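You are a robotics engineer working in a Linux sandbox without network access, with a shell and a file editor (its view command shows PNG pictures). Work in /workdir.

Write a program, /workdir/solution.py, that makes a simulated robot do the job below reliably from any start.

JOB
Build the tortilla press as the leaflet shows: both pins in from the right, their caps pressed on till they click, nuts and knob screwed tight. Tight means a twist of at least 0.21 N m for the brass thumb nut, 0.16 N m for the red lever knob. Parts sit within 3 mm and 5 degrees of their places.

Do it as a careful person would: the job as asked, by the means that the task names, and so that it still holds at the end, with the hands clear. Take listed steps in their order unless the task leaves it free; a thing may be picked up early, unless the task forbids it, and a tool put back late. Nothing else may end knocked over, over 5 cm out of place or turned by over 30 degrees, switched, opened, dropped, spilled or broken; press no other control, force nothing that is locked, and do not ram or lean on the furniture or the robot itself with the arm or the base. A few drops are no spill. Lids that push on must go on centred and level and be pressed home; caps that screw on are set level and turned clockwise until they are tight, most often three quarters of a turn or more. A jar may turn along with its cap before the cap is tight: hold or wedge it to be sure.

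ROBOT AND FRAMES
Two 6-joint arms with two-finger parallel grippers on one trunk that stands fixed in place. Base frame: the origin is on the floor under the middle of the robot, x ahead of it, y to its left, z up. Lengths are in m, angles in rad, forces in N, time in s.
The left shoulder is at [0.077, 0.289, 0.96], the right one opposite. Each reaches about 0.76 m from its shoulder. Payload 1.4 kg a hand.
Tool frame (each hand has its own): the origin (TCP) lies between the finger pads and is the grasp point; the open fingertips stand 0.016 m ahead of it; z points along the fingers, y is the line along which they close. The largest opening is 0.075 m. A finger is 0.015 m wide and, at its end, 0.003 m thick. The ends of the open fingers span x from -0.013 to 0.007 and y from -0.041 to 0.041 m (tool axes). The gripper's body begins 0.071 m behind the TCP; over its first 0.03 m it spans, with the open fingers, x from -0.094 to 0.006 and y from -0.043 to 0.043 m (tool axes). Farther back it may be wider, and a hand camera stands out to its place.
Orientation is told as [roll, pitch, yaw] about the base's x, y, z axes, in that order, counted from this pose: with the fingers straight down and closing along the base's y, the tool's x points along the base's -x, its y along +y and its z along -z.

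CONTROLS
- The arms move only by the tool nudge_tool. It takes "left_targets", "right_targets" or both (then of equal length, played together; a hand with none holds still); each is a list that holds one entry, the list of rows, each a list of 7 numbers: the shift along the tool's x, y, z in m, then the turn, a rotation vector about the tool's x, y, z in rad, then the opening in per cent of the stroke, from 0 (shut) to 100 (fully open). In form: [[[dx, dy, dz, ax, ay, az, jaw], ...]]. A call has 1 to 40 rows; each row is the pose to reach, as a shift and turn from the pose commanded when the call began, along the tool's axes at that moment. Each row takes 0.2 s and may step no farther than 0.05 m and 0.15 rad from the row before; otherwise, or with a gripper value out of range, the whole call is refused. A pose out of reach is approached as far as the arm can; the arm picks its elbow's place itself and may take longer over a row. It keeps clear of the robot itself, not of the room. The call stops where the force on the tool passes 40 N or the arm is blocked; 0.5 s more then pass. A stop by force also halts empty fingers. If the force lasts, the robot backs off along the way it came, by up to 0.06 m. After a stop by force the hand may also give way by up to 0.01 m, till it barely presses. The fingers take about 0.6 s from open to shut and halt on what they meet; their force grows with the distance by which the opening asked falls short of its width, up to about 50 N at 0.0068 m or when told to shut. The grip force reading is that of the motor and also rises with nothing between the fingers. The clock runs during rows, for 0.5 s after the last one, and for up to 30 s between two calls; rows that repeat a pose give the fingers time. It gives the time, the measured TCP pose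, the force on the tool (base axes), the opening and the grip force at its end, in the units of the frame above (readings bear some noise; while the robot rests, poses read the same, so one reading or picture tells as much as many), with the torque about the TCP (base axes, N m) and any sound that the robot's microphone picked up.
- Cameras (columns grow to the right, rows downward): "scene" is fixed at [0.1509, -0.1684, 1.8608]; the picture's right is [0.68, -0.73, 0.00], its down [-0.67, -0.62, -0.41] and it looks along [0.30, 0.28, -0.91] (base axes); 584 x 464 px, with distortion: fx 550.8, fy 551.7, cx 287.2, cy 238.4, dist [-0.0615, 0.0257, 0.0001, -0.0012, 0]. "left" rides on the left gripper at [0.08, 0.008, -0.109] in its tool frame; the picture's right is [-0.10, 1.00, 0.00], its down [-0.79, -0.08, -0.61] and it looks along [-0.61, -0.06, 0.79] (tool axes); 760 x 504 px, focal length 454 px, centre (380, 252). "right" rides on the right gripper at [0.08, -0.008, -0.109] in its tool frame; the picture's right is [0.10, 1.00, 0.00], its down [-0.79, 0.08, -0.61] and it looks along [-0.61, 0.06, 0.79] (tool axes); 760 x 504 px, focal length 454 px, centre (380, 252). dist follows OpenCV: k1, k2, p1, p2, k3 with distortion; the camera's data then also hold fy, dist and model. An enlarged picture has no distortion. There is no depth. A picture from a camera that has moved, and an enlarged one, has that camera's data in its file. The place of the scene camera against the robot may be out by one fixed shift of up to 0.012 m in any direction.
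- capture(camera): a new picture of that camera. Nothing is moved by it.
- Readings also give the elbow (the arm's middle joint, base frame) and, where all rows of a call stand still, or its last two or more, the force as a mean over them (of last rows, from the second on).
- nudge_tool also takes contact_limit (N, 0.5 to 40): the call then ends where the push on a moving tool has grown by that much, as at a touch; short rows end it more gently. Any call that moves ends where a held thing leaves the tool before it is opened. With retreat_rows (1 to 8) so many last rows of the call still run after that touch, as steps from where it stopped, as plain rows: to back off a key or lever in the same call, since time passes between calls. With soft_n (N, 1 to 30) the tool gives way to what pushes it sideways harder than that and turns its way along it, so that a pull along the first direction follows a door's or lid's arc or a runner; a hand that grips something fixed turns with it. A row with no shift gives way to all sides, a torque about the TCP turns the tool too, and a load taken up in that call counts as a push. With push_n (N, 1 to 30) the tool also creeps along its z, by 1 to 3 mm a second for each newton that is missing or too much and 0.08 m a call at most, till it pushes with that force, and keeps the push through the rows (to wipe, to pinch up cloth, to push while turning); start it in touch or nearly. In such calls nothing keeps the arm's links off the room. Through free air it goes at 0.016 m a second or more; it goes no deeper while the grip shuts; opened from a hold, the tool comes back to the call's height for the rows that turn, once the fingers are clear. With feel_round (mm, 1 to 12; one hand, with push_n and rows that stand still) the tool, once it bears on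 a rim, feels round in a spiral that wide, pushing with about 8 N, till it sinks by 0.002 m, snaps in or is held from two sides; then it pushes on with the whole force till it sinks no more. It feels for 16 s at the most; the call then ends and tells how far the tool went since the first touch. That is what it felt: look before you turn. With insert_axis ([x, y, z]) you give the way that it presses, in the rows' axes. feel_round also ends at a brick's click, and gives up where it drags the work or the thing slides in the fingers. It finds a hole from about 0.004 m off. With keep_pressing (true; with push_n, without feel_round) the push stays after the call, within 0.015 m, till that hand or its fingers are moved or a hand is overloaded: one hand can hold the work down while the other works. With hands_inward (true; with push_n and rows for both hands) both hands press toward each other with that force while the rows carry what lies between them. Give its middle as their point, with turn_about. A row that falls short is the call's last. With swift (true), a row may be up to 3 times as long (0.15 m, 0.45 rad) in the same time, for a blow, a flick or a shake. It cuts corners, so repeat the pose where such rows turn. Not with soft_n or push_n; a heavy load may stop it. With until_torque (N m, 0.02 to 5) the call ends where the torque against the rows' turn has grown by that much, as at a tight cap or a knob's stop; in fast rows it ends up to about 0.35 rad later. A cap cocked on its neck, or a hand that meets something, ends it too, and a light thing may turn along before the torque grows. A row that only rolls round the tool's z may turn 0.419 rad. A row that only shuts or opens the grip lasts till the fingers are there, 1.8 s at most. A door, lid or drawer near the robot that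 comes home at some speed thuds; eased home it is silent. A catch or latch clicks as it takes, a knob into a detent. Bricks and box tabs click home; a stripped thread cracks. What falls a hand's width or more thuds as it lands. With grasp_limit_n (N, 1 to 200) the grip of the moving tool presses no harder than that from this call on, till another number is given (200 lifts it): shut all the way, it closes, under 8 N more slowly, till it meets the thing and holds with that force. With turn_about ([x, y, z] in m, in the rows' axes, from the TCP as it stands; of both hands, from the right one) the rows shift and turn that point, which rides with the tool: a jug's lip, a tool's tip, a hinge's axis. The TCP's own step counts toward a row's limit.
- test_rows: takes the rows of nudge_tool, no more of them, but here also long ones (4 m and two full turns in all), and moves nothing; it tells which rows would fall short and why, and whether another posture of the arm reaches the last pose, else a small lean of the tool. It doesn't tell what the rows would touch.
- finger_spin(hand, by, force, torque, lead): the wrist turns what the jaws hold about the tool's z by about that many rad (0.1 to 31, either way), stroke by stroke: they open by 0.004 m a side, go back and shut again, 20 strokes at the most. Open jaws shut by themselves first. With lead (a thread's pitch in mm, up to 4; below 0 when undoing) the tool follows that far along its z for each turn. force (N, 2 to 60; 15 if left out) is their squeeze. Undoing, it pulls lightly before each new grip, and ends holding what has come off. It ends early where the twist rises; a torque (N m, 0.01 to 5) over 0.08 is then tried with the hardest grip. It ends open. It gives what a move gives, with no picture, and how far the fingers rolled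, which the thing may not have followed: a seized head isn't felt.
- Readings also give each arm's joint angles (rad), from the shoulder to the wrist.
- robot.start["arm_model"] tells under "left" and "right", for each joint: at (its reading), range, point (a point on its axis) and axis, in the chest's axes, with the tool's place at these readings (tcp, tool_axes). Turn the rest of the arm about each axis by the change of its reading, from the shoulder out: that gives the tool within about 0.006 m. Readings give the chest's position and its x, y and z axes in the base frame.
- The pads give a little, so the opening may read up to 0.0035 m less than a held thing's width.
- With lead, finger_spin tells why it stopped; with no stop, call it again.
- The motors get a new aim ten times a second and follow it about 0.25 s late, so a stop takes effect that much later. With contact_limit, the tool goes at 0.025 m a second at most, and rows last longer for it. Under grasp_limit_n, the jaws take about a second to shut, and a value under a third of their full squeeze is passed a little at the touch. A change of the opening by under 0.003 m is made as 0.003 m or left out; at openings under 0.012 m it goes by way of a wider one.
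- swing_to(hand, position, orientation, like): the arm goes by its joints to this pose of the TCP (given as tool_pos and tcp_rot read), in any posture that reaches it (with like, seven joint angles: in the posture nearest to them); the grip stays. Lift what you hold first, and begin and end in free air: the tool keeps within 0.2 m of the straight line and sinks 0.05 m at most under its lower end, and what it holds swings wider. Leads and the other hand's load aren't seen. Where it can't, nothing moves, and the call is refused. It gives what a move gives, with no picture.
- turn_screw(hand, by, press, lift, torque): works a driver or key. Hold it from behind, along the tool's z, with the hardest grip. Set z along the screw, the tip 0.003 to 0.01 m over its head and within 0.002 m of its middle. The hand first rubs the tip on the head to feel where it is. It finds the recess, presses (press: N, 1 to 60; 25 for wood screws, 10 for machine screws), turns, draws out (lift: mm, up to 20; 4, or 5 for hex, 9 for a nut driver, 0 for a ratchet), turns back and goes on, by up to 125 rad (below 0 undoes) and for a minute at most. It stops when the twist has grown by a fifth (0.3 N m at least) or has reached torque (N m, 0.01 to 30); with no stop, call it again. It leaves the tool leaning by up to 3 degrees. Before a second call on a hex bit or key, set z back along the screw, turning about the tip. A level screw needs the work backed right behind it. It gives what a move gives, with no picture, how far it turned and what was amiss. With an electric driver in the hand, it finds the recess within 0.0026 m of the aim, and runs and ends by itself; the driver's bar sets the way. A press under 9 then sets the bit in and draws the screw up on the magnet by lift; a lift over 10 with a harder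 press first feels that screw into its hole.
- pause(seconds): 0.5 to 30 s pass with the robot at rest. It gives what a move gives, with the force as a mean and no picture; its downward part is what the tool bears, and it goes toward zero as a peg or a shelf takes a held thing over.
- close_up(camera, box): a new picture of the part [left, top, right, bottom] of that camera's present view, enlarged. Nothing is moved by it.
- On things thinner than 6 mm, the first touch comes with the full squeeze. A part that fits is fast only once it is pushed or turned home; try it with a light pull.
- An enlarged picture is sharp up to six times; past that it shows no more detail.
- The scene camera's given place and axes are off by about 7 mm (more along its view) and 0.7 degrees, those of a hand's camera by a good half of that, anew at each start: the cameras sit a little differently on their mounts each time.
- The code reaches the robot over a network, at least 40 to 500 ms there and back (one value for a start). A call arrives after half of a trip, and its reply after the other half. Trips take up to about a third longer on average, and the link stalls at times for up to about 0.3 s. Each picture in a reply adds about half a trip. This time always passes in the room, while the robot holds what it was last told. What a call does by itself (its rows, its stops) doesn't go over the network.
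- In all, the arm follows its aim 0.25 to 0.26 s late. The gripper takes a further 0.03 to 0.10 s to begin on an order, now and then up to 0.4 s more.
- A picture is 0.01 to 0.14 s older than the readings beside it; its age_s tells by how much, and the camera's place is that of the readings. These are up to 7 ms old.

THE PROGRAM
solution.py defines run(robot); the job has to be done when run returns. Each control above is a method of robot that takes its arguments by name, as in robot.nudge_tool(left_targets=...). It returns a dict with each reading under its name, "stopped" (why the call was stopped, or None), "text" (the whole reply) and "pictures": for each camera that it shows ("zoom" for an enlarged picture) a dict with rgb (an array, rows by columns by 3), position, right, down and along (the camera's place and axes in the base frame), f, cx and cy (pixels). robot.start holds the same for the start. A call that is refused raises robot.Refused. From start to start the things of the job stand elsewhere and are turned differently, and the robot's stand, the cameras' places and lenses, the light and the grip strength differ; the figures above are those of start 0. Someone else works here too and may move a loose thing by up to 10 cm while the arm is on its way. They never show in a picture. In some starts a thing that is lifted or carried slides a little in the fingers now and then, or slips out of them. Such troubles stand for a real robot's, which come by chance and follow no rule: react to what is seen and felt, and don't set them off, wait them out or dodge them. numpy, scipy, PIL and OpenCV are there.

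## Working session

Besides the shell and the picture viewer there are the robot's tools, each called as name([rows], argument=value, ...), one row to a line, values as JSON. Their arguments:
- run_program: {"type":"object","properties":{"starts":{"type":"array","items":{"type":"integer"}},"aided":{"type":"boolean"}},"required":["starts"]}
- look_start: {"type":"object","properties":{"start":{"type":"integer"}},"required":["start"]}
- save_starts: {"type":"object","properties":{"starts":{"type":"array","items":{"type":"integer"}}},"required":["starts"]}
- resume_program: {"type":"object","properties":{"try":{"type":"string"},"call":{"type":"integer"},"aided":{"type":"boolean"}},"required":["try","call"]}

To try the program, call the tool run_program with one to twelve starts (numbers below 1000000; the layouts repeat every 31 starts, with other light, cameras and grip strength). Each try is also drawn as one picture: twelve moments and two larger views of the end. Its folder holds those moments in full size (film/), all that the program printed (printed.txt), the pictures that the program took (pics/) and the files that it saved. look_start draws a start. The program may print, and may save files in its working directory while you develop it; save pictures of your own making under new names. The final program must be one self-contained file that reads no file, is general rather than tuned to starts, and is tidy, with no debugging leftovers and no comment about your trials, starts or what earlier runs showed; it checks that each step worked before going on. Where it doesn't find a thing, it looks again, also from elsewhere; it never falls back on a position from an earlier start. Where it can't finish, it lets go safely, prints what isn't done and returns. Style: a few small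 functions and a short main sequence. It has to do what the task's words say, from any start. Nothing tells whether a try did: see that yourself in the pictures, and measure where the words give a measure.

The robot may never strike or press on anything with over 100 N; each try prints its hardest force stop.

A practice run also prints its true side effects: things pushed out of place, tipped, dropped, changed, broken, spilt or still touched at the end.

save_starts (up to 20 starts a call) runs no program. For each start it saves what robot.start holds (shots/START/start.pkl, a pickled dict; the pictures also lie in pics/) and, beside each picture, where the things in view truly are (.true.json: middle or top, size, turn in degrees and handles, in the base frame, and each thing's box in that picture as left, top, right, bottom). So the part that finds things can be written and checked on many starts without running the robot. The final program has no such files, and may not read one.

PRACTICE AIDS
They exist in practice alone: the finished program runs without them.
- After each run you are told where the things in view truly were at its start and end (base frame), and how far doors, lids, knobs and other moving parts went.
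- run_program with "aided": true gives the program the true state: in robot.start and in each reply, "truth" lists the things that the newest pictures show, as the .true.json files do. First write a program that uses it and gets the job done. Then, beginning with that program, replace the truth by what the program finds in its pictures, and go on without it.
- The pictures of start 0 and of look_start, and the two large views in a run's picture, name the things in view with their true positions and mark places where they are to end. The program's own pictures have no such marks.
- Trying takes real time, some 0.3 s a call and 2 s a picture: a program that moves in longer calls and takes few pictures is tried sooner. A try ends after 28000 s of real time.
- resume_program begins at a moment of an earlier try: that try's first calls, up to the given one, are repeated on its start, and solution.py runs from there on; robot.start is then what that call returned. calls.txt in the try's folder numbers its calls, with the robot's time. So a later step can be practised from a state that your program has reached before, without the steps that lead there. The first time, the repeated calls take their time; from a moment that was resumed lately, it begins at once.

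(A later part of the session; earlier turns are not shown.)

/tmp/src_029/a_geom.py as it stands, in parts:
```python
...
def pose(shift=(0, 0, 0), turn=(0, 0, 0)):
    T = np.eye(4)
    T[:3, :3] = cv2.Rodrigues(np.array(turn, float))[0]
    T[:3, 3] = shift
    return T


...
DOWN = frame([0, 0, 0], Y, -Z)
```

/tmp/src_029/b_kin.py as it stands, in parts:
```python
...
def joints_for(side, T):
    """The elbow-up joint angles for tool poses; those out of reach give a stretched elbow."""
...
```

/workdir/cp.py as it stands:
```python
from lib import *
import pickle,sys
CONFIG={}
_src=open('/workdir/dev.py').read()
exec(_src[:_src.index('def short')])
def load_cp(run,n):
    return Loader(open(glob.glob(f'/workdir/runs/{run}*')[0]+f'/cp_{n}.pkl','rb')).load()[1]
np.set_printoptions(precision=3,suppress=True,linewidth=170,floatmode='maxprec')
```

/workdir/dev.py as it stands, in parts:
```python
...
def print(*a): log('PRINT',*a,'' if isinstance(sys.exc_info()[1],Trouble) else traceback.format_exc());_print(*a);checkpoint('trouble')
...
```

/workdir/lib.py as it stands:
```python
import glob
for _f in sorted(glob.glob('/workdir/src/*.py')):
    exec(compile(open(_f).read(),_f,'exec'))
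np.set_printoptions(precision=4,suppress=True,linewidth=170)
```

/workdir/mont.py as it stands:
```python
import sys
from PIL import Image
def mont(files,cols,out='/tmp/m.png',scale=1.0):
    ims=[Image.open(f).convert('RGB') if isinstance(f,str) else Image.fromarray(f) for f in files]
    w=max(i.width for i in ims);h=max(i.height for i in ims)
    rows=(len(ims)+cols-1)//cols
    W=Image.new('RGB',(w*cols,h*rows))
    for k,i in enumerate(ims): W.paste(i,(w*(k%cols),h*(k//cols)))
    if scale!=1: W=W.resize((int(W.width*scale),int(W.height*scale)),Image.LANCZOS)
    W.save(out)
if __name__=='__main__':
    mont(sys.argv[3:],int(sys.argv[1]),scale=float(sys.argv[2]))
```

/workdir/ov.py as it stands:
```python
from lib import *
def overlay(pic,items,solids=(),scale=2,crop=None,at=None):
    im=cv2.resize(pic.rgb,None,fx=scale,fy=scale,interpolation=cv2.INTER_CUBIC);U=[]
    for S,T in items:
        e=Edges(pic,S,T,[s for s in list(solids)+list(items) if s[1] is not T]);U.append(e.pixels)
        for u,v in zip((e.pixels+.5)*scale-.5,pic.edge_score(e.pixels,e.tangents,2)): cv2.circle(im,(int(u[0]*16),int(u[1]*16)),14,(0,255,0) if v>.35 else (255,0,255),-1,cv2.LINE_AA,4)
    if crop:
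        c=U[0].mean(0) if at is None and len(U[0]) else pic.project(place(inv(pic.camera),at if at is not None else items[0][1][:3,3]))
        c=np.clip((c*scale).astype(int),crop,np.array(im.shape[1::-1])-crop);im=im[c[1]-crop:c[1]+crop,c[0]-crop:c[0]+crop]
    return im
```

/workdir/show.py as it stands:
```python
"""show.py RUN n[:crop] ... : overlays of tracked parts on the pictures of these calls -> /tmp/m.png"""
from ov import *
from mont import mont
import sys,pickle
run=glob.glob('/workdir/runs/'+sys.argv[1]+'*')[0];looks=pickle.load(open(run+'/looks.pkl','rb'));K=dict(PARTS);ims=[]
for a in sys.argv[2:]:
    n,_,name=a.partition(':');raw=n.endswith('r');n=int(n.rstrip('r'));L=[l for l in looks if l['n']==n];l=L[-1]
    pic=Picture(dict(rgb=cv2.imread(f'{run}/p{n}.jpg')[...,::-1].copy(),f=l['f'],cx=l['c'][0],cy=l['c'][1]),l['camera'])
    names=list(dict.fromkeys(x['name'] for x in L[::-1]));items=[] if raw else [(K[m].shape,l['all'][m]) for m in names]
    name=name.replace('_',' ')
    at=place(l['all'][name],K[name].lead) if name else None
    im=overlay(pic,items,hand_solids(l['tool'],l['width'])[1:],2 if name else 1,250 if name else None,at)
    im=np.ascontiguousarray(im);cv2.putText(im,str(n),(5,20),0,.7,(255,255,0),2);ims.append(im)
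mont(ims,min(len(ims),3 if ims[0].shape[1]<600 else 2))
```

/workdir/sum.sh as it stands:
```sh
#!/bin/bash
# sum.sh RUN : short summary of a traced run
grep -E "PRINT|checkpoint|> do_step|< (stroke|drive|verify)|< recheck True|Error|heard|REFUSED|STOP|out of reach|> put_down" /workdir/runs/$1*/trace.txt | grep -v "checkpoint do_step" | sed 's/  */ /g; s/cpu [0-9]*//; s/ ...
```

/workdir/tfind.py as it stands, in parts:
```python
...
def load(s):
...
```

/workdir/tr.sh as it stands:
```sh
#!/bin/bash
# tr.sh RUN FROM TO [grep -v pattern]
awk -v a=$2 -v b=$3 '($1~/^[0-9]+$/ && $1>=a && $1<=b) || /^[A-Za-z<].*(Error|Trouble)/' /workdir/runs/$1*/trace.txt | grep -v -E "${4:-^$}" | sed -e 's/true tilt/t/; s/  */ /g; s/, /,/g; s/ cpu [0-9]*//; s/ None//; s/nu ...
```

View /tmp/m1.png

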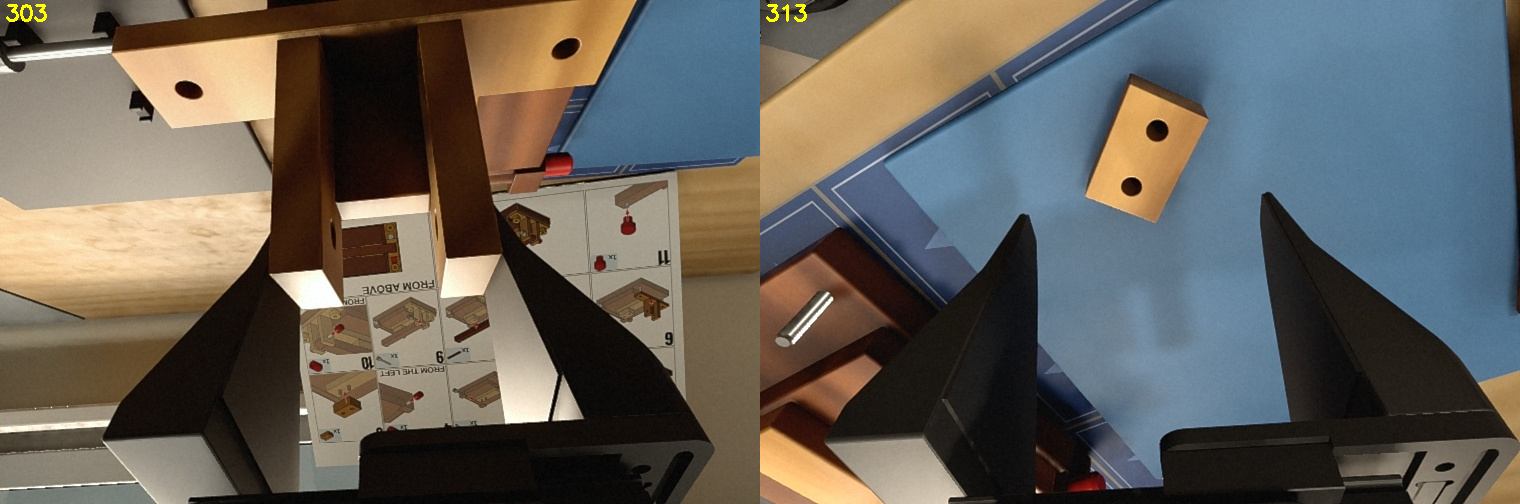

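```bash
cd /workdir && for s in 31 38 40; do echo == $s; W=120 ./sum.sh 029_start$s | sed -n '/do_step first nut/,$p' | grep -v "checkpoint\|drive\|not found" | cut -c1-420 | head -30; done
```

```text
== 31
 520 1180.5 > do_step first nut
0.05 0.04 0.04 0.02 0.03 0.04 -0.00 0.03 -0.04 0.04 -0.02 0.00 -0.00 0.03 -0.01 -0.04 0.05 0.04 0.02 0.02 0.05 -0.03 0.01 0.04 0.06 0.05 0.05 0.03 0.04 0.04 -0.01 0.02 0.01 0.01 0.03 0.05 0.02 0.03 0.02 0.06 0.02 0.03 0.02 -0.02 0.02 0.02 0.04 0.05 0.05 0.07 0.02 0.05 0.01 0.01 0.03 0.04 0.01 0.01 0.00 0.02 0.02 0.06 0.02 0.01 0.06 0.03 0.03 0.04 0.03 0.01 0.01 0.02 0.08 0.07 0.02 0.09 0.01 0.00 0.05 0.09 0.15 0.08 0
 740 1701.3 < verify [-0.1 -0.0 -0.3] turn [-0.0 -0.0 -0.0] 
 740 1701.3 > do_step second nut
0.00 0.01 
 799 1845.5 < stroke TROUBLE the fingers have lost the second nut
 799 1845.5 PRINT second nut: the fingers have lost the second nut 
1202 3480.5 PRINT Stopped: the second nut could not be fitted. Not done: second nut, lever, short pin, second cap, knob 
1203 3487.5 PRINT calls 1203 time 3487.5 Type: None
== 38
 489 1092.9 > do_step first nut
0.05 0.05 0.02 0.03 0.01 0.04 0.02 0.04 -0.00 0.04 -0.02 0.05 0.04 0.08 0.06 -0.02 0.06 -0.00 0.00 0.05 0.02 0.06 0.05 0.02 0.06 0.02 0.02 0.04 0.05 0.00 -0.01 0.06 -0.02 0.05 0.04 0.03 -0.01 0.05 -0.00 -0.01 -0.01 -0.02 -0.08 0.01 0.01 0.00 -0.02 -0.04 0.03 0.02 0.07 0.03 0.03 0.05 0.04 0.04 0.03 0.04 0.02 0.04 0.10 0.06 0.05 0.06 0.04 0.04 0.04 0.04 0.06 0.10 0.17 0.12 0.17 0.18 0.29 0.24 0.18 0.25 0.04 -0.00 0.45 
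 703 1597.9 < verify [0.1 0.1 -0.1] turn [0.0 0.0 -0.0] 
 703 1597.9 > do_step second nut
 705 1606.5 < recheck True 
 724 1652.3 PRINT second nut: the second nut is stuck 
 752 1740.5 PRINT second nut: the second nut is stuck 
0.03 0.03 0.02 0.03 -0.01 0.04 0.03 0.05 0.01 0.04 0.00 
 849 2045.1 < stroke TROUBLE the fingers have lost the second nut
 849 2045.1 PRINT second nut: the fingers have lost the second nut 
-0.01 0.05 0.05 0.06 0.07 0.00 -0.05 -0.03 0.04 0.02 0.06 -0.01 0.03 0.07 0.06 -0.01 -0.01 -0.01 -0.04 0.04 -0.03 0.05 -0.02 0.04 -0.03 0.07 0.04 0.03 0.08 0.05 0.04 0.05 -0.01 0.03 0.02 0.01 0.00 -0.02 0.02 0.05 -0.01 0.05 0.04 0.07 0.02 0.07 0.06 0.03 0.08 0.26 0.36 0.41 0.34 0.38 0.37 0.29 0.18 0.22 0.25 0.26 0.30 0.15 0.17 0.10 -0.08 -0.10 0.26 0.37 0.39 0.44 
 981 2332.5 < verify [0.8 1.1 0.3] turn [-0.2 0.2 0.0] 
 981 2332.5 > do_step lever
 985 2348.8 < recheck True 
 990 2362.3 PRINT lever: the lever is not where it was 
1076 2575.0 < verify [1.2 -0.2 0.1] turn [0.1 -0.0 -0.3] 
1076 2575.0 > do_step short pin
1081 2599.5 < recheck True 
1083 2609.8 < recheck True 
1140 2720.1 < verify [0.8 -0.1 -0.1] turn [-0.1 -0.3 -0.0] 
1140 2720.1 > do_step second cap
1164 2778.7 PRINT second cap: the fingers missed the second cap 
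1195 2865.3 PRINT second cap: the fingers missed the second cap 
1227 2959.5 PRINT second cap: the fingers missed the second cap 
1244 3028.9 < recheck True 
1256 3054.9 > put_down station(right)
1326 3181.6 . nudge l 3 w16.7 g55.3 F[-1.0, 16.2, 1.1] T[0.2, 0.0, -0.08] heard: snap
1349 3222.5 < verify [-0.2 0.1 0.0] turn [-0.1 0.0 0.0] 
1349 3222.5 > do_step knob
1361 3253.7 PRINT knob: the knob is not where it was 
== 40
 424 935.8 > do_step first nut
0.02 0.03 0.05 0.01 0.01 0.04 0.04 0.01 0.01 -0.00 0.01 0.08 0.02 0.03 0.02 -0.01 0.01 0.06 0.02 0.04 0.03 0.05 -0.01 -0.00 0.08 0.05 0.03 0.01 -0.00 0.03 0.07 0.03 0.01 0.06 0.03 0.06 0.05 0.06 0.08 0.04 0.02 0.05 0.03 0.02 0.01 0.05 0.07 -0.00 0.03 0.05 0.06 0.02 0.06 0.04 0.08 0.04 0.05 0.06 0.02 0.00 0.02 0.07 0.03 0.05 0.06 0.05 0.01 0.05 0.05 0.03 0.03 0.04 0.04 0.05 0.03 0.08 0.07 0.14 0.19 0.25 0.33 0.37 0.53
 632 1411.9 < verify [-0.2 -0.4 -0.5] turn [0.1 -0.0 0.0] 
 632 1411.9 > do_step second nut
 676 1524.3 . nudge l 40 w43.1 g0.0 F[-0.3, -0.2, 0.3] T[0.0, 0.01, 0.02] left hand out of reach, approached as far as t
0.00 0.05 0.07 0.05 0.04 0.03 0.00 0.02 0.02 0.05 0.03 0.05 0.02 -0.02 0.07 0.00 0.04 0.01 0.03 0.04 -0.01 0.02 0.03 0.06 0.02 0.05 0.03 0.00 0.05 0.05 0.01 0.02 0.02 0.00 0.03 0.02 0.02 0.07 0.02 0.00 0.03 0.06 0.06 0.05 0.06 -0.02 0.02 0.01 0.02 0.00 0.06 0.03 -0.01 -0.01 0.02 -0.01 0.04 0.03 0.08 -0.00 -0.00 0.02 0.01 0.01 0.04 0.09 0.06 0.25 0.31 0.25 0.31 0.32 0.36 0.34 0.28 0.29 0.26 0.18 0.14 0.08 -0.01 0.63 0
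 841 1909.5 < verify [0.3 -0.2 -0.2] turn [0.1 0.1 -0.0] 
 841 1909.5 > do_step lever
 843 1917.1 < recheck True 
 889 2009.2 < verify [0.5 0.6 0.2] turn [-0.3 -0.1 -0.2] 
 889 2009.2 > do_step short pin
 949 2135.7 < verify [1.3 0.2 -0.2] turn [-0.0 -0.1 0.0] 
 949 2135.7 > do_step second cap
 970 2183.8 PRINT second cap: the fingers missed the second cap 
1001 2270.5 > put_down station(right)
1073 2406.1 . nudge l 3 w16.9 g53.4 F[-1.4, 18.6, -2.0] T[0.37, -0.06, 0.02] heard: snap
1098 2448.6 < verify [-0.2 0.0 -0.0] turn [-0.0 -0.0 -0.0] 
1098 2448.6 > do_step knob
1101 2463.4 < recheck True 
0.02 
1180 2619.8 < stroke TROUBLE the fingers have lost the knob
1180 2619.8 PRINT knob: the fingers have lost the knob 
0.02 0.02 0.00 0.05 0.01 0.06 0.03 0.04 
1227 2765.6 < stroke TROUBLE the fingers have lost the knob
1227 2765.6 PRINT knob: the fingers have lost the knob 
0.05 0.03 0.03 0.03 0.04 0.03 0.05 0.06 -0.01 0.07 0.04 0.03 0.03 0.03 0.05 0.02 0.02 0.02 0.01 -0.00 -0.01 -0.00 -0.00 0.04 0.05 0.05 0.02 0.03 0.01 0.01 0.01 0.07 0.04 0.04 0.13 0.22 0.25 0.25 0.30 0.43 0.45 0.55 
1324 2971.9 < verify [-0.4 0.1 1.0] turn [-0.1 -0.2 -0.0] 
1325 2978.6 PRINT calls 1325 time 2978.6 Type: None
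```

```bash
cd /workdir && W=190 ./tr.sh 029_start31 776 808 'see . (long|first|base|plate|block|fork)|park|> stroke|settled'; python show.py 029_start31 786:second_nut 788:second_nut 792:second_nut 797:second_nut 2>&1 | tail -1; ls runs/029_start31/p7[89]*.jpg runs/029_start31/p80*.jpg | tr '\n' ' ' | sed 's#runs/029_start31/##g'
```

```text
 776 1781.0 . r 2 w26.9 g50.3 F[-2.4,-2.5,0.8] T[0.05,-0.1,-0.04] 
 777 1782.6 . r 4 w43.5 g0.0 F[-0.56,-3.14,1.72] T[0.22,0.01,0.02] 
 778 1784.5 . r 5 w43.9 g0.0 F[0.9,1.2,-0.3] T[0.04,-0.06,-0.04] 
 778 1784.5 < place_part offset [-0.2 -0.5 1.8] turn [ 0.2 -0.1 0.3]
 778 1784.5 > regrasp seat of second nut [left,right]
 778 1784.5 > make_room second nut []
 778 1784.5 < make_room [[[station(right)],]]
 778 1784.5 > take_hold right second nut
 779 1795.1 . l 34 w43.5 g0.1 F[0.16,-0.08,-0.29] T[0.0,0.0,0.01] 
 780 1800.8 . r 24 w43.9 g0.1 F[-2.36,-1.04,-0.14] T[0.01,0.01,-0.02] 
 781 1800.8 see r second nut n113 sh0.75 m0.57 [ 0.9 -0.2 -0.3] [ 0.4 -0.2 -0.0] err[ -4.9 -16.3 2.2] t 0 yaw 56.0
 782 1802.8 . r 3 w43.9 g0.1 F[1.9,1.4,-0.8] T[0.0,0.01,0.04] 
 783 1804.1 . r 2 w43.9 g0.0 F[-2.0,-1.4,0.0] T[-0.06,-0.03,0.02] 
 784 1805.3 . r 2 w43.9 g0.0 F[2.4,0.7,-0.4] T[-0.05,0.0,0.05] 
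 785 1806.5 . r 2 w43.9 g0.0 F[0.5,0.9,-0.2] T[-0.02,0.0,0.0] 
 786 1806.5 see r second nut n107 sh0.74 m0.58 [ 0.3 -0.1 -0.3] [0.2 0.1 0.0] err[ -4.9 -15.8 2.0] t 0 yaw 56.0
 787 1808.5 . r 3 w43.9 g0.0 F[2.7,0.9,0.2] T[-0.01,-0.02,0.02] 
 788 1809.8 . r 2 w43.9 g0.1 F[2.8,1.9,-0.5] T[0.0,-0.02,0.02] 
 789 1811.0 . r 2 w43.9 g0.1 F[-2.0,-2.0,0.3] T[-0.02,-0.02,0.03] 
 790 1812.2 . r 2 w43.9 g0.1 F[1.9,0.4,0.1] T[-0.02,-0.03,-0.01] 
 791 1813.8 . r 4 w25.2 g49.9 F[-2.14,-1.34,-0.49] T[0.11,-0.01,-0.01] 
 791 1813.8 < regrasp right offset [ 0.5 -0.3 8.0] turn [ 0.4 -0.3 -0.0]
 791 1813.8 > tighten right seat of second nut 0 [0] 0.25
 792 1819.3 . r 23 w25.2 g50.0 F[-2.15,-2.51,5.88] T[0.16,0.23,0.0] 
 792 1819.3 < stroke 0.001219 offset [ 0.0 -0.0 7.5] turn [ 0.0 0.0 -0.0]
 793 1819.3 see r second nut n82 sh0.75 m0.55 [ 0.2 0.1 -0.1] [0.0 0.1 0.0] err[ -4.9 -16.3 1.4] t 0 yaw -67.0
 794 1825.5 . r 23 w35.4 g0.2 F[-1.4,-1.4,0.4] T[-0.03,0.0,-0.01] 
 795 1827.1 . r 4 w25.5 g49.8 F[-2.49,-0.95,0.08] T[0.07,0.07,-0.01] 
 796 1832.8 . r 24 w25.2 g50.3 F[-0.69,-2.63,3.47] T[0.0,0.07,0.01] 
 796 1832.8 < stroke 0.01009 offset [0.0 0.0 6.9] turn [0.0 0.0 0.0]
 797 1838.3 . r 23 w35.4 g0.0 F[-2.4,-1.0,0.4] T[0.0,-0.02,0.01] 
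 798 1839.8 . r 4 w26.2 g50.0 F[2.3,1.52,0.05] T[-0.03,0.16,0.05] 
 799 1845.5 . r 24 w25.2 g49.8 F[2.51,-2.75,1.82] T[0.05,0.13,0.05] 
 799 1845.5 < stroke TROUBLE the fingers have lost the second nut
 799 1845.5 < tighten TROUBLE the fingers have lost the second nut
 799 1845.5 < screw_on TROUBLE the fingers have lost the second nut
 799 1845.5 PRINT second nut: the fingers have lost the second nut 
 799 1845.5 == checkpoint trouble
 799 1845.5 > free_hands seat of second nut
 799 1845.5 > let_go right base
 800 1846.8 . r 2 w25.2 g49.3 F[-0.9,0.7,-0.2] T[0.02,0.0,0.0] 
 801 1848.3 . r 4 w43.2 g0.0 F[-1.32,-1.82,-0.29] T[0.04,-0.07,0.03] 
 802 1850.1 . r 5 w43.2 g0.1 F[-0.7,0.0,-0.5] T[0.03,-0.04,-0.01] 
 802 1850.1 < free_hands offset [0.0 0.0 6.9] turn [0.0 0.0 0.0]
 802 1850.1 > locate base
 802 1850.1 > inspect base
 803 1858.2 . r 36 w43.2 g0.0 F[0.39,-0.47,0.31] T[0.02,0.01,0.01] 
 804 1864.0 . l 21 w43.5 g0.0 F[-0.26,0.19,0.36] T[-0.02,0.02,-0.03] 
 806 1871.0 . l 24 w43.5 g0.0 F[0.26,-0.24,0.11] T[-0.02,0.04,0.0] 
 807 1871.0 < inspect True
 807 1871.0 > locate second nut
 807 1871.0 > inspect second nut
 808 1875.6 . l 13 w43.5 g0.1 F[-1.31,1.29,-0.16] T[0.0,0.0,0.0] 
IndexError: list index out of range
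p781.jpg p786.jpg p793.jpg p805.jpg p807.jpg p809.jpg 
```

```bash
cd /workdir && W=190 ./tr.sh 029_start31 809 822 'see . (long|first|plate|block|fork)|park|> stroke|settled| \. '; python - <<'EOF'
from cp import *
C=pickle.load(open('runs/029_start31/calls.pkl','rb'))
for n,name,k,r in C:
    if 779<=n<=799 and name=='nudge_tool' and 'right_targets' in k:
        T=pose(r['right_tool_pos'],Rotation.from_euler('xyz',r['right_tcp_rot']).as_rotvec())@DOWN
        print(n,T[:3,3]*1e3,joints_for('right',T),np.array(k['right_targets'][0][-1][:3])*1e3)
c=load_cp('029_start31',799);a=c.arms[1];print(a.trim,a.errors)
print(a.pose[:3,3],(c.parts['second nut'].pose@a.grasp.tool)[:3,3],c.parts['second nut'].pose[:3,3],a.grasp.tool)
EOF
```

```text
 809 1875.6 see l base n284 sh0.54 m0.39 [ 3.7 -1.9 -0.0] [-0.3 -0.3 -0.2] err[ -4.8 -17.5 -0.3] t 0 yaw -89.0
 809 1875.6 NOT l second nut n108 sh0.32 m0.08 [ 0.3 -0.6 2.7] [ 0.2 -0.0 -0.0] err[-9.6 -9.8 2.0] t 0 yaw 24.0
 811 1883.8 NOT l second nut n91 sh0.38 m0.16 [-0.4 -0.6 0.3] [-0.0 0.0 -0.0] err[-9.6 -9.8 2.0] t 0 yaw 24.0
 813 1891.9 NOT l base n145 sh0.43 m0.29 [-0.0 -2.2 -0.7] [-0.7 -0.2 0.3] err[ -4.8 -17.5 -0.3] t 0 yaw -89.0
 813 1891.9 NOT l second nut n109 sh0.36 m0.07 [ 1.8 -1.0 -4.4] [-0.1 -0.3 -0.0] err[-9.6 -9.8 2.0] t 0 yaw 24.0
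 815 1899.2 NOT l second nut n88 sh0.41 m0.15 [-2.2 -0.7 -1.1] [-0.0 0.2 0.0] err[-9.6 -9.8 2.0] t 0 yaw 24.0
 817 1907.2 see l base n338 sh0.55 m0.45 [ 3.5 -3.6 1.3] [-0.9 -0.7 0.4] err[ -4.8 -17.7 -0.4] t 0 yaw -89.0
 817 1907.2 NOT l second nut n112 sh0.44 m0.12 [ 0.2 -0.1 0.6] [-0.1 0.0 0.0] err[ -9.6 -10.0 2.0] t 0 yaw 24.0
 817 1907.2 < inspect False
 817 1907.2 > hunt second nut
 819 1916.0 NOT l base n338 sh0.45 m0.25 [1.1 0.1 1.2] [-0.4 -0.3 0.4] err[ -4.8 -17.7 -0.4] t 0 yaw -89.0
 819 1916.0 > search [] [second nut]
 819 1916.0 < search False
 821 1920.9 see l base n405 sh0.54 m0.34 [ 1.8 -1.3 1.5] [-0.3 -0.3 0.2] err[ -4.7 -17.7 -0.4] t 0 yaw -89.0
 821 1920.9 > search [] [second nut]
 821 1920.9 < search False
780 [451.7  44.  843.7] [ 0.555  1.086 -0.781 -0.334  0.782  1.625] [ -2.866 -35.659  21.968]
782 [439.8  63.  821.7] [ 0.598  1.086 -0.69  -0.467  0.784  1.563] [-2.908 -2.298 29.316]
783 [442.1  64.5 827.4] [ 0.598  1.091 -0.723 -0.444  0.783  1.565] [-2.088 -0.227 -1.842]
784 [438.5  62.4 823.1] [ 0.598  1.09  -0.705 -0.446  0.784  1.566] [0.855 1.681 1.032]
785 [441.7  64.5 827.9] [ 0.598  1.092 -0.727 -0.439  0.785  1.565] [-1.101 -1.898 -1.23 ]
787 [433.2  75.2 812. ] [ 0.623  1.093 -0.663 -0.527  0.787  1.534] [-0.168  1.493 19.682]
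788 [431.6  74.9 812.1] [ 0.625  1.086 -0.649 -0.533  0.787  1.533] [-0.596  0.626 -0.463]
789 [433.9  75.9 815.5] [ 0.624  1.087 -0.664 -0.526  0.788  1.533] [-0.328 -0.969 -0.753]
790 [431.9  74.8 812. ] [ 0.624  1.084 -0.646 -0.537  0.787  1.531] [1.183 1.226 1.219]
791 [432.7  76.1 814.4] [ 0.626  1.087 -0.661 -0.527  0.785  1.53 ] [-0.905 -0.281 -0.833]
792 [418.1  83.2 821. ] [ 0.948  0.733  0.052 -1.407 -0.59  -0.762] [-10.855   9.13    8.317]
794 [434.4  74.9 812. ] [ 0.62   1.192 -0.858 -0.337  0.79   1.695] [-7.807 -9.409 13.41 ]
795 [435.   75.3 812.9] [ 0.62   1.191 -0.859 -0.339  0.791  1.692] [-1.302 -2.02  -1.163]
796 [420.5  80.  820.6] [ 0.945  0.73   0.066 -1.428 -0.604 -0.755] [-12.581   8.776   9.808]
797 [434.6  74.6 812.3] [ 0.62   1.188 -0.852 -0.344  0.787  1.682] [-8.447 -8.568 14.107]
798 [435.3  75.3 813.8] [ 0.621  1.191 -0.865 -0.336  0.786  1.684] [-2.409 -2.005 -1.682]
799 [425.8  77.8 821.2] [ 0.942  0.736  0.064 -1.441 -0.629 -0.759] [-12.233   8.912  10.496]
[-0.    -0.003 -0.004  0.006  0.    -0.   ] [[-0.045 -0.015  0.002  0.088  0.005  0.018]
 [ 0.     0.001  0.001  0.005  0.007  0.006]
 [ 0.002 -0.     0.     0.001  0.003  0.   ]
 [-0.     0.    -0.    -0.     0.    -0.   ]]
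[0.43  0.045 0.812] [0.432 0.045 0.808] [0.429 0.05  0.79 ] [[-0.501  0.707  0.499 -0.004]
 [ 0.501  0.707 -0.499  0.004]
 [-0.706  0.    -0.708  0.018]
 [ 0.     0.     0.     1.   ]]
```

```bash
cd /workdir && W=120 ./sum.sh 029_start33 | sed -n '/do_step first nut/,$p' | grep -v "checkpoint\|drive" | cut -c1-1500 | head -12; grep -n "< stroke\|> stroke" runs/029_start33/trace.txt | awk 'NR>300 && NR<330' | cut -c1-120
```

```text
 556 1335.9 > do_step first nut
 575 1398.9 PRINT first nut: the first nut is stuck 
 605 1490.8 PRINT first nut: the first nut is stuck 
 634 1581.7 PRINT first nut: the first nut is stuck 
 663 1672.0 PRINT first nut: the first nut is stuck 
0.06 0.01 0.03 0.03 0.05 0.05 0.02 0.03 0.05 0.02 -0.01 0.04 0.04 -0.02 0.04 0.01 0.01 0.04 0.03 0.05 0.06 0.07 0.03 0.01 0.02 -0.02 -0.02 -0.07 0.05 0.02 0.04 0.09 0.03 0.03 0.08 0.08 0.03 0.06 0.03 0.02 0.03 0.02 0.05 0.04 0.06 0.02 -0.00 0.03 0.04 0.02 -0.01 0.01 0.01 -0.03 -0.08 0.03 0.03 0.05 0.03 0.03 -0.01 -0.02 -0.04 0.01 0.07 -0.00 -0.00 -0.00 0.03 0.08 0.04 0.27 0.30 0.39 0.32 0.33 0.23 0.15 0.06 0.04 0.29 0.31 0.37 0.39 0.44 0.45 0.47 
 879 2233.1 < verify [-0.2 -0.2 -0.1] turn [0.1 -0.1 0.0] 
 879 2233.1 > do_step second nut
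0.01 0.05 0.02 0.02 0.00 0.06 0.00 0.06 0.06 0.02 0.04 0.03 0.04 0.03 0.03 0.05 0.06 0.02 0.04 0.02 0.07 0.06 0.07 0.04 0.06 -0.02 -0.04 -0.03 -0.04 0.07 0.03 -0.05 0.03 0.02 -0.00 0.00 0.04 0.04 0.06 0.05 0.07 0.04 -0.01 -0.03 0.03 -0.02 0.07 0.06 0.01 0.04 0.02 -0.04 0.05 0.04 0.07 0.05 0.05 0.07 0.03 0.06 0.04 0.04 0.03 0.08 0.03 0.03 0.02 0.05 0.10 0.10 0.11 0.17 0.13 0.14 0.15 0.17 0.26 0.20 0.18 0.19 0.16 0.20 0.20 0.22 0.22 0.26 0.29 0.24 0.31 0.28 0.32 0.28 0.31 0.40 0.28 0.30 0.27 0.29 0.29 0.26 0.29 0.46 0.28 0.39 0.31 0.16 0.29 0.25 0.26 0.29 0.29 0.31 0.27 0.22 0.25 0.30 0.30 0.30 0.28 0.27 0.31 0.26 0.32 0.27 0.25 0.29 0.30 0.28 0.27 0.32 0.24 0.29 0.31 0.38 0.26 0.24 0.30 0.27 0.24 0.30 0.31 0.30 0.30 0.28 0.28 0.40 0.21 0.28 0.32 0.23 0.23 0.27 0.34 0.05 0.21 0.30 0.26 0.22 0.35 0.28 0.38 0.26 0.30 0.28 0.29 0.28 0.27 0.30 0.26 0.26 0.32 0.32 0.25 0.28 0.28 0.27 0.32 0.29 0.25 0.24 0.27 0.30 0.28 0.32 0.32 0.26 0.29 0.30 0.28 0.32 0.30 0.23 0.31 0.29 0.25 0.32 0.34 0.33 0.29 0.30 0.37 0.30 0.31 0.26 0.25 0.31 0.29 0.29 0.27 0.35 0.28 0.31 0.31 0.29 0.28 0.31 0.37 0.29 0.32 0.27 0.26 0.33 0.28 0.35 0.29 0.29 0.26 0.26 0.30 0.34 0.32 0.28 0.30 0.34 0.32 0.29 0.27 0.28 0.36 0.29 0.33 0.32 0.06 0.34 0.27 0.31 0.29 0.30 0.26 0.28 0.32 0.28 0.30 0.33 0.31 0.25 0.29 0.26 0.28 0.16 0.30 0.35 0.30 0.24 0.28 0.30 0.26 0.30 0.38 0.23 0.13 0.27 0.01 0.31 0.17 0.35 0.31 0.34 0.33 0.25 0.17 0.28 0.30 0.25 0.28 0.27 0.38 -0.02 0.30 0.26 0.38 0.48 0.35 0.39 0.34 0.31 0.26 0.16
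2392 4983.9 PRINT second nut: the second nut does not get tight 
0.29 0.11 0.05 0.24 0.17 0.10 0.31 0.19 0.21 0.30 0.32 0.31 0.32 0.22 0.20 0.22 0.27 0.31 0.32 0.28 0.36 0.26 0.40 0.35 0.29 0.28 0.27 0.27 0.27 0.27 0.31 0.41 0.37 0.44 0.29 0.30 0.39 0.28 0.28 0.45 0.26 0.29 0.29 0.27 0.17 0.34 0.29 0.27 0.28 0.36 0.30 0.31 0.28 0.28 0.29 0.30 0.30 0.30 0.30 0.28 0.31 0.23 0.29 0.28 0.30 0.29 0.27 0.31 0.30 0.26 0.19 0.30 0.26 0.27 0.31 0.24 0.30 0.36 0.36 0.29 0.30 0.28 0.23 0.19 0.23 0.17 0.28 0.26 0.30 0.29 0.27 0.34 0.27 0.23 0.33 0.26 0.31 0.30 0.27 0.28 0.29 0.29 0.26 0.28 0.28 0.23 0.34 0.41 0.34 0.30 0.34 0.29 0.28 0.27 0.34 0.31 0.31 0.34 0.26 0.35 0.30 0.32 0.28 0.28 0.33 0.32 0.28 0.28 0.32 0.37 0.32 0.24 0.30 0.27 0.30 0.28 0.26 0.28 0.27 0.27 0.28 0.29 0.31 0.28 0.27 0.28 0.30 0.27 0.28 0.22 0.24 0.27 0.33 0.23 0.27 0.25 0.26 0.34 0.33 0.34 0.28 0.30 0.31 0.31 0.27 0.28 0.32 0.26 0.25 0.31 0.29 0.28 0.33 0.22 0.31 0.21 0.30 0.32 0.30 0.28 0.30 0.27 0.12 0.25 0.25 0.25 0.26 0.23 0.16 0.18 0.29 0.27 0.21 0.22 0.25 0.27 0.26 0.24 0.30 0.32 0.30 0.31 0.28 0.32 0.18 0.29 0.27 0.30 0.26 0.29 0.29 0.25 0.24 0.28 0.32 0.28 0.28 0.27 0.24 0.24 0.25 0.28 0.30 0.28 0.25 0.25 0.24 0.27 0.32 0.30 0.27 0.25 0.28 0.30 0.26 0.28 0.22 0.21 0.32 0.28 0.27 0.28 0.29 0.22 0.30 0.30 0.18 0.29 0.24 0.26 0.28 0.26 0.26 0.05 0.24 0.25 0.29 0.20 0.22 0.22 0.25 0.14 0.15 0.26 0.17 0.20 0.38 0.26 0.22 0.28 0.31 0.26 0.23 -0.01 0.19 0.27 0.21 0.17 0.30 0.15 0.19 0.23 0.15 0.13 0.32 0.17 0.19 0.26 0.20 0.21 0.32 0.17 0.19 0.31 0.24 0.02 0.21 0.36 0.20 0.24
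3602 7092.3 PRINT second nut: the second nut does not get tight 
2546:1036 2654.8    > stroke right seat of second nut -1.15 0.25
2548:1037 2656.9    < stroke 0.0793 offset [-0.0  0.0 -0.2] turn [ 0.0 -0.0  0.0] cpu 0
2549:1037 2656.9    > stroke right seat of second nut -1.4 0.25
2551:1038 2659.1    < stroke 0.0298 offset [-0.0  0.0 -0.2] turn [ 0.0 -0.0  0.0] cpu 0
2552:1038 2659.1    > stroke right seat of second nut -1.65 0.25
2554:1039 2661.2    < stroke 0.03081 offset [-0.0  0.0 -0.2] turn [ 0.0 -0.0  0.0] cpu 0
2563:1042 2669.7    > stroke right seat of second nut 0.05 0.25
2565:1043 2671.8    < stroke 0.01943 offset [-0.0 -0.0 -0.4] turn [ 0.0  0.0 -0.0] cpu 0
2566:1043 2671.8    > stroke right seat of second nut -0.2 0.25
2568:1044 2674.0    < stroke 0.04995 offset [-0.0  0.0 -0.4] turn [ 0.0  0.0 -0.0] cpu 0
2569:1044 2674.0    > stroke right seat of second nut -0.45 0.25
2571:1045 2676.1    < stroke 0.1002 offset [-0.0  0.0 -0.4] turn [ 0.0  0.0 -0.0] cpu 0
2572:1045 2676.1    > stroke right seat of second nut -0.7 0.25
2574:1046 2678.3    < stroke 0.09981 offset [-0.0  0.0 -0.4] turn [ 0.0  0.0 -0.0] cpu 0
2575:1046 2678.3    > stroke right seat of second nut -0.95 0.25
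2577:1047 2680.4    < stroke 0.1102 offset [-0.0  0.0 -0.4] turn [ 0.0  0.0 -0.0] cpu 0
2587:1050 2687.3    > stroke right seat of second nut 0.05 0.1
2589:1051 2689.0    < stroke 0.1696 offset [ 0.0  0.0 -0.6] turn [-0.0  0.0  0.0] cpu 0
2592:1053 2692.7    > stroke right seat of second nut 0 0.05
2594:1054 2694.4    < stroke 0.1292 offset [ 0.0  0.0 -0.6] turn [-0.0  0.0  0.0] cpu 0
2597:1056 2698.0    > stroke right seat of second nut 0 0.05
2599:1057 2699.7    < stroke 0.1399 offset [ 0.0  0.0 -0.6] turn [-0.0  0.0  0.0] cpu 0
2602:1059 2703.4    > stroke right seat of second nut 0 0.05
2604:1060 2705.1    < stroke 0.1499 offset [ 0.0  0.0 -0.6] turn [-0.0  0.0  0.0] cpu 0
2607:1062 2708.7    > stroke right seat of second nut 0 0.05
2609:1063 2710.4    < stroke 0.1699 offset [ 0.0  0.0 -0.6] turn [-0.0  0.0  0.0] cpu 0
2617:1066 2714.9    > stroke right seat of second nut 0.05 0.06
2619:1067 2716.6    < stroke 0.2594 offset [ 0.0  0.0 -0.3] turn [ 0.0 -0.0 -0.0] cpu 0
2620:1067 2716.6    > stroke right seat of second nut -0.01 0.06
```

```bash
cd /workdir && W=190 ./tr.sh 029_start33 562 575 'see . (long|first c|base|plate|block|fork)|park|> stroke'; python - <<'EOF'
from cp import *
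def show(run,a,b,side):
  C=pickle.load(open(f'runs/{run}/calls.pkl','rb'))
  for n,name,k,r in C:
    if a<=n<=b and name=='nudge_tool' and side+'_targets' in k:
        T=pose(r[side+'_tool_pos'],Rotation.from_euler('xyz',r[side+'_tcp_rot']).as_rotvec())@DOWN
        print(n,(T[:3,3]*1e3).round(1),joints_for(side,T),(T[:3,:3]@k[side+'_targets'][0][-1][:3]*1e3).round(1))
show('029_start33',563,575,'left')
c=load_cp('029_start33',575);print(c.arms[0].errors)
EOF
```

```text
 562 1373.8 . r 36 w34.7 g0.0 F[0.6,-0.58,0.68] T[0.02,0.0,0.01] 
 563 1382.4 . l 38 w43.7 g0.0 F[-0.72,1.24,0.24] T[0.02,0.05,0.01] 
 564 1382.4 see l first nut n109 sh0.76 m0.68 [ 0.1 -1.1 -0.8] [-0.1 -0.1 -0.0] err[-8.0 6.0 1.2] t 0 yaw -56.0
 565 1384.7 . l 3 w43.7 g0.0 F[-1.1,1.3,0.3] T[0.0,0.03,0.0] 
 565 1384.7 settled 1.2
 566 1384.7 see l first nut n110 sh0.78 m0.66 [ 0.1 -0.5 -0.2] [-0.3 0.1 -0.0] err[-7.9 5.9 1.1] t 0 yaw -56.0
 567 1386.8 . l 2 w43.7 g0.0 F[-2.2,1.8,1.4] T[0.0,0.04,-0.01] 
 568 1388.1 . l 2 w43.7 g0.1 F[-3.5,4.5,6.3] T[-0.09,0.02,-0.03] 
 569 1389.4 . l 2 w43.7 g0.0 F[-2.3,1.9,8.7] T[-0.13,0.06,-0.07] 
 570 1390.6 . l 2 w43.7 g0.0 F[-1.9,2.4,9.0] T[-0.13,0.09,-0.07] 
 570 1390.6 settled 3.9
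 571 1392.3 . l 4 w27.0 g53.1 F[-2.12,0.35,9.06] T[-0.14,0.05,-0.07] 
 572 1394.0 . l 4 w26.7 g53.5 F[0.3,0.6,-1.0] T[0.01,-0.02,-0.01] 
 572 1394.0 > let_go left
 573 1395.3 . l 2 w27.0 g52.7 F[-2.7,1.7,7.4] T[-0.12,0.05,-0.05] 
 574 1397.0 . l 4 w43.7 g0.1 F[-2.6,1.82,10.22] T[-0.14,0.04,-0.13] 
 575 1398.9 . l 5 w44.0 g0.1 F[0.8,0.5,-0.7] T[-0.01,0.03,0.03] 
 575 1398.9 < pick_up TROUBLE the first nut is stuck
 575 1398.9 < fetch TROUBLE the first nut is stuck
 575 1398.9 < place_part TROUBLE the first nut is stuck
 575 1398.9 < screw_on TROUBLE the first nut is stuck
 575 1398.9 PRINT first nut: the first nut is stuck 
 575 1398.9 == checkpoint trouble
 575 1398.9 > free_hands seat of first nut
 575 1398.9 < free_hands offset [191.8 -40.4 -41.1] turn [ 0.8 -1.2 0.2]
 575 1398.9 > locate base
 575 1398.9 > inspect base
563 [417.  -97.7 806.8] [-0.922  0.826 -0.127 -1.242  0.424  0.647] [-280.1 -514.7 -301. ]
565 [433.9 -99.2 784.6] [-0.897  0.905 -0.174 -1.29   0.415  0.628] [ 16.9  -1.8 -21.6]
567 [445.2 -99.5 772.9] [-0.88   0.953 -0.214 -1.306  0.405  0.611] [ 11.6  -0.7 -14.4]
568 [ 445.2 -100.2  772.1] [-0.881  0.957 -0.217 -1.306  0.405  0.61 ] [-0.4 -0.7 -3. ]
569 [ 445.8 -101.4  771.5] [-0.883  0.96  -0.218 -1.313  0.41   0.612] [-0.4 -0.2 -2.2]
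570 [ 446.8 -102.3  771.3] [-0.884  0.96  -0.212 -1.329  0.415  0.612] [-0.9  0.7 -1.8]
571 [ 448.5 -105.4  771.9] [-0.885  0.961 -0.207 -1.353  0.417  0.618] [0.7 1.1 0.1]
572 [ 446.1 -102.6  774.4] [-0.886  0.947 -0.194 -1.344  0.417  0.616] [ 1.4 -2.4 14.3]
573 [ 446.6 -101.7  771.6] [-0.884  0.95  -0.186 -1.359  0.419  0.617] [ -2.3   2.4 -11.3]
574 [ 449.3 -100.5  771.3] [-0.884  0.95  -0.175 -1.381  0.435  0.617] [ 0.6  0.9 -2.6]
575 [416.5 -95.2 795.5] [-0.927  0.823 -0.053 -1.345  0.448  0.656] [-29.5   3.5  34.1]
[[ 0.009 -0.01   0.008  0.047  0.027  0.044]
 [-0.     0.001  0.     0.004  0.003  0.006]
 [ 0.002 -0.     0.     0.002  0.001  0.   ]
 [ 0.     0.     0.    -0.    -0.    -0.   ]]
```

```bash
cd /workdir && W=190 ./tr.sh 029_start38 1146 1164 'see . (long|first c|base|plate|block|fork|lever|short|.* nut)|park|> stroke|recheck'; W=190 ./tr.sh 029_start40 957 970 'see . (long|first c|base|plate|block|fork|lever|short|.* nut)|park|> stroke|recheck'; ls runs/029_start38/p11[45]*.jpg | tr '\n' ' ' | sed 's#runs/029_start38/##g'
```

```text
1146 2746.2 see r second cap n63 sh0.73 m0.69 [-0.4 0.5 -0.7] [-0.1 0.6 -0.0] err[5.9 7.6 0.1] t 90 yaw 179.0
1147 2746.2 > way_round right second cap
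1147 2746.2 < way_round 0.604
1147 2746.2 see r second cap n63 sh0.77 m0.60 [-0.2 0.1 0.4] [ 0.0 -0.1 -0.0] err[5.9 7.6 0.2] t 90 yaw 179.0
1147 2746.2 < inspect True
1147 2746.2 < locate
1147 2746.2 > make_room second cap [,,]
1147 2746.2 > plan_fetch second cap [station(left)]
1147 2746.2 < plan_fetch [[[station(right),station(right)],],[[station(left),station(left)],]]
1147 2746.2 < make_room [[[station(right),station(right)],],[[station(left),station(left)],]]
1147 2746.2 > pick_up second cap station(right)
1147 2746.2 > take_hold right second cap
1148 2759.9 . r 35 w34.7 g0.0 F[0.09,0.12,0.46] T[-0.05,0.0,0.01] 
1149 2759.9 see r second cap n109 sh0.79 m0.71 [ 0.8 1.3 -0.6] [-0.1 -0.1 0.0] err[5.6 7.6 0.1] t 90 yaw 179.0
1150 2761.8 . r 3 w34.7 g0.1 F[0.1,0.6,0.5] T[0.02,0.0,0.02] 
1151 2762.9 . r 2 w34.7 g0.0 F[-0.4,-0.5,0.4] T[-0.04,-0.02,-0.02] 
1151 2762.9 settled 0.7
1152 2762.9 see r second cap n108 sh0.79 m0.71 [ 0.2 0.1 -1.4] [-0.0 -0.2 0.0] err[5.7 7.4 0.0] t 90 yaw 179.0
1153 2764.6 . r 2 w34.7 g0.0 F[-0.3,0.0,0.7] T[-0.02,0.0,-0.02] 
1154 2765.7 . r 2 w34.7 g0.1 F[1.1,-0.3,0.6] T[-0.03,0.01,-0.01] 
1155 2766.8 . r 2 w34.7 g0.0 F[0.6,0.6,-0.6] T[0.01,0.01,-0.02] 
1156 2768.0 . r 2 w34.7 g0.1 F[-1.3,0.2,-0.3] T[0.03,-0.02,0.01] 
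1156 2768.0 settled 0.5
1157 2769.5 . r 4 w25.4 g55.5 F[1.37,1.1,-0.09] T[-0.1,-0.01,0.0] 
1158 2771.0 . r 4 w34.4 g0.0 F[-0.23,0.14,-0.31] T[0.0,-0.02,0.0] 
1159 2772.2 . r 2 w34.4 g0.2 F[-1.5,0.6,0.2] T[0.02,0.01,0.03] 
1160 2773.3 . r 2 w34.4 g0.0 F[-0.5,0.3,0.4] T[0.02,-0.03,-0.02] 
1161 2774.4 . r 2 w34.4 g0.1 F[-0.6,-1.0,0.4] T[0.03,0.02,-0.03] 
1162 2775.6 . r 2 w34.4 g0.0 F[-0.6,-0.3,-0.3] T[0.02,0.0,-0.01] 
1162 2775.6 settled 1.3
1163 2777.1 . r 4 w25.4 g54.5 F[-2.31,-0.18,0.64] T[0.01,-0.09,0.01] 
1164 2778.7 . r 4 w34.4 g0.1 F[-1.69,-0.12,0.33] T[-0.04,0.0,-0.01] 
1164 2778.7 < take_hold TROUBLE the fingers missed the second cap
1164 2778.7 < pick_up TROUBLE the fingers missed the second cap
1164 2778.7 < fetch TROUBLE the fingers missed the second cap
1164 2778.7 < press_cap TROUBLE the fingers missed the second cap
1164 2778.7 < fit_cap TROUBLE the fingers missed the second cap
1164 2778.7 PRINT second cap: the fingers missed the second cap 
1164 2778.7 == checkpoint trouble
1164 2778.7 > free_hands seat of second cap
1164 2778.7 > let_go right short pin
 957 2169.5 . r 26 w34.7 g0.2 F[-0.51,-0.23,-0.2] T[-0.01,0.0,-0.04] 
 958 2169.5 see r second cap n109 sh0.78 m0.71 [-0.0 0.8 1.9] [-0.1 -0.0 0.0] err[ 5.9 16.8 -0.7] t 90 yaw 0.0
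 959 2171.3 . r 3 w34.7 g0.1 F[0.3,-0.8,0.3] T[-0.02,0.0,-0.03] 
 960 2172.3 . r 2 w34.7 g0.0 F[0.4,0.5,0.3] T[0.0,-0.01,0.01] 
 960 2172.3 settled 0.6
 961 2172.3 see r second cap n109 sh0.78 m0.70 [ 0.2 -0.1 -0.3] [ 0.0 -0.1 0.0] err[ 5.9 16.8 -0.8] t 90 yaw 0.0
 962 2173.7 . r 2 w34.7 g0.0 F[1.1,1.1,-0.5] T[0.01,0.0,-0.03] 
 962 2173.7 settled 0.7
 963 2175.1 . r 4 w25.4 g52.7 F[2.07,1.4,2.14] T[-0.01,0.28,-0.1] 
 964 2176.6 . r 4 w34.4 g0.0 F[1.62,0.25,-0.57] T[-0.02,0.03,0.0] 
 965 2177.6 . r 2 w34.4 g0.1 F[1.0,0.6,-0.7] T[-0.06,-0.02,-0.02] 
 966 2178.6 . r 2 w34.4 g0.1 F[-1.1,-0.8,0.9] T[-0.02,-0.04,-0.02] 
 967 2179.8 . r 2 w34.4 g0.0 F[-0.4,-1.1,0.9] T[-0.02,0.04,0.0] 
 968 2180.9 . r 2 w34.4 g0.1 F[-0.5,0.5,1.1] T[-0.02,0.02,0.05] 
 968 2180.9 settled 0.7
 969 2182.3 . r 4 w25.4 g53.1 F[1.19,1.05,1.08] T[-0.03,0.03,-0.13] 
 970 2183.8 . r 4 w34.4 g0.0 F[-0.64,-0.37,0.17] T[-0.03,0.02,-0.02] 
 970 2183.8 < take_hold TROUBLE the fingers missed the second cap
 970 2183.8 < pick_up TROUBLE the fingers missed the second cap
 970 2183.8 < fetch TROUBLE the fingers missed the second cap
 970 2183.8 < press_cap TROUBLE the fingers missed the second cap
 970 2183.8 < fit_cap TROUBLE the fingers missed the second cap
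 970 2183.8 PRINT second cap: the fingers missed the second cap 
 970 2183.8 == checkpoint trouble
 970 2183.8 > free_hands seat of second cap
 970 2183.8 > let_go right short pin
p1140.jpg p1143.jpg p1144.jpg p1146.jpg p1147.jpg p1149.jpg p1152.jpg 
```

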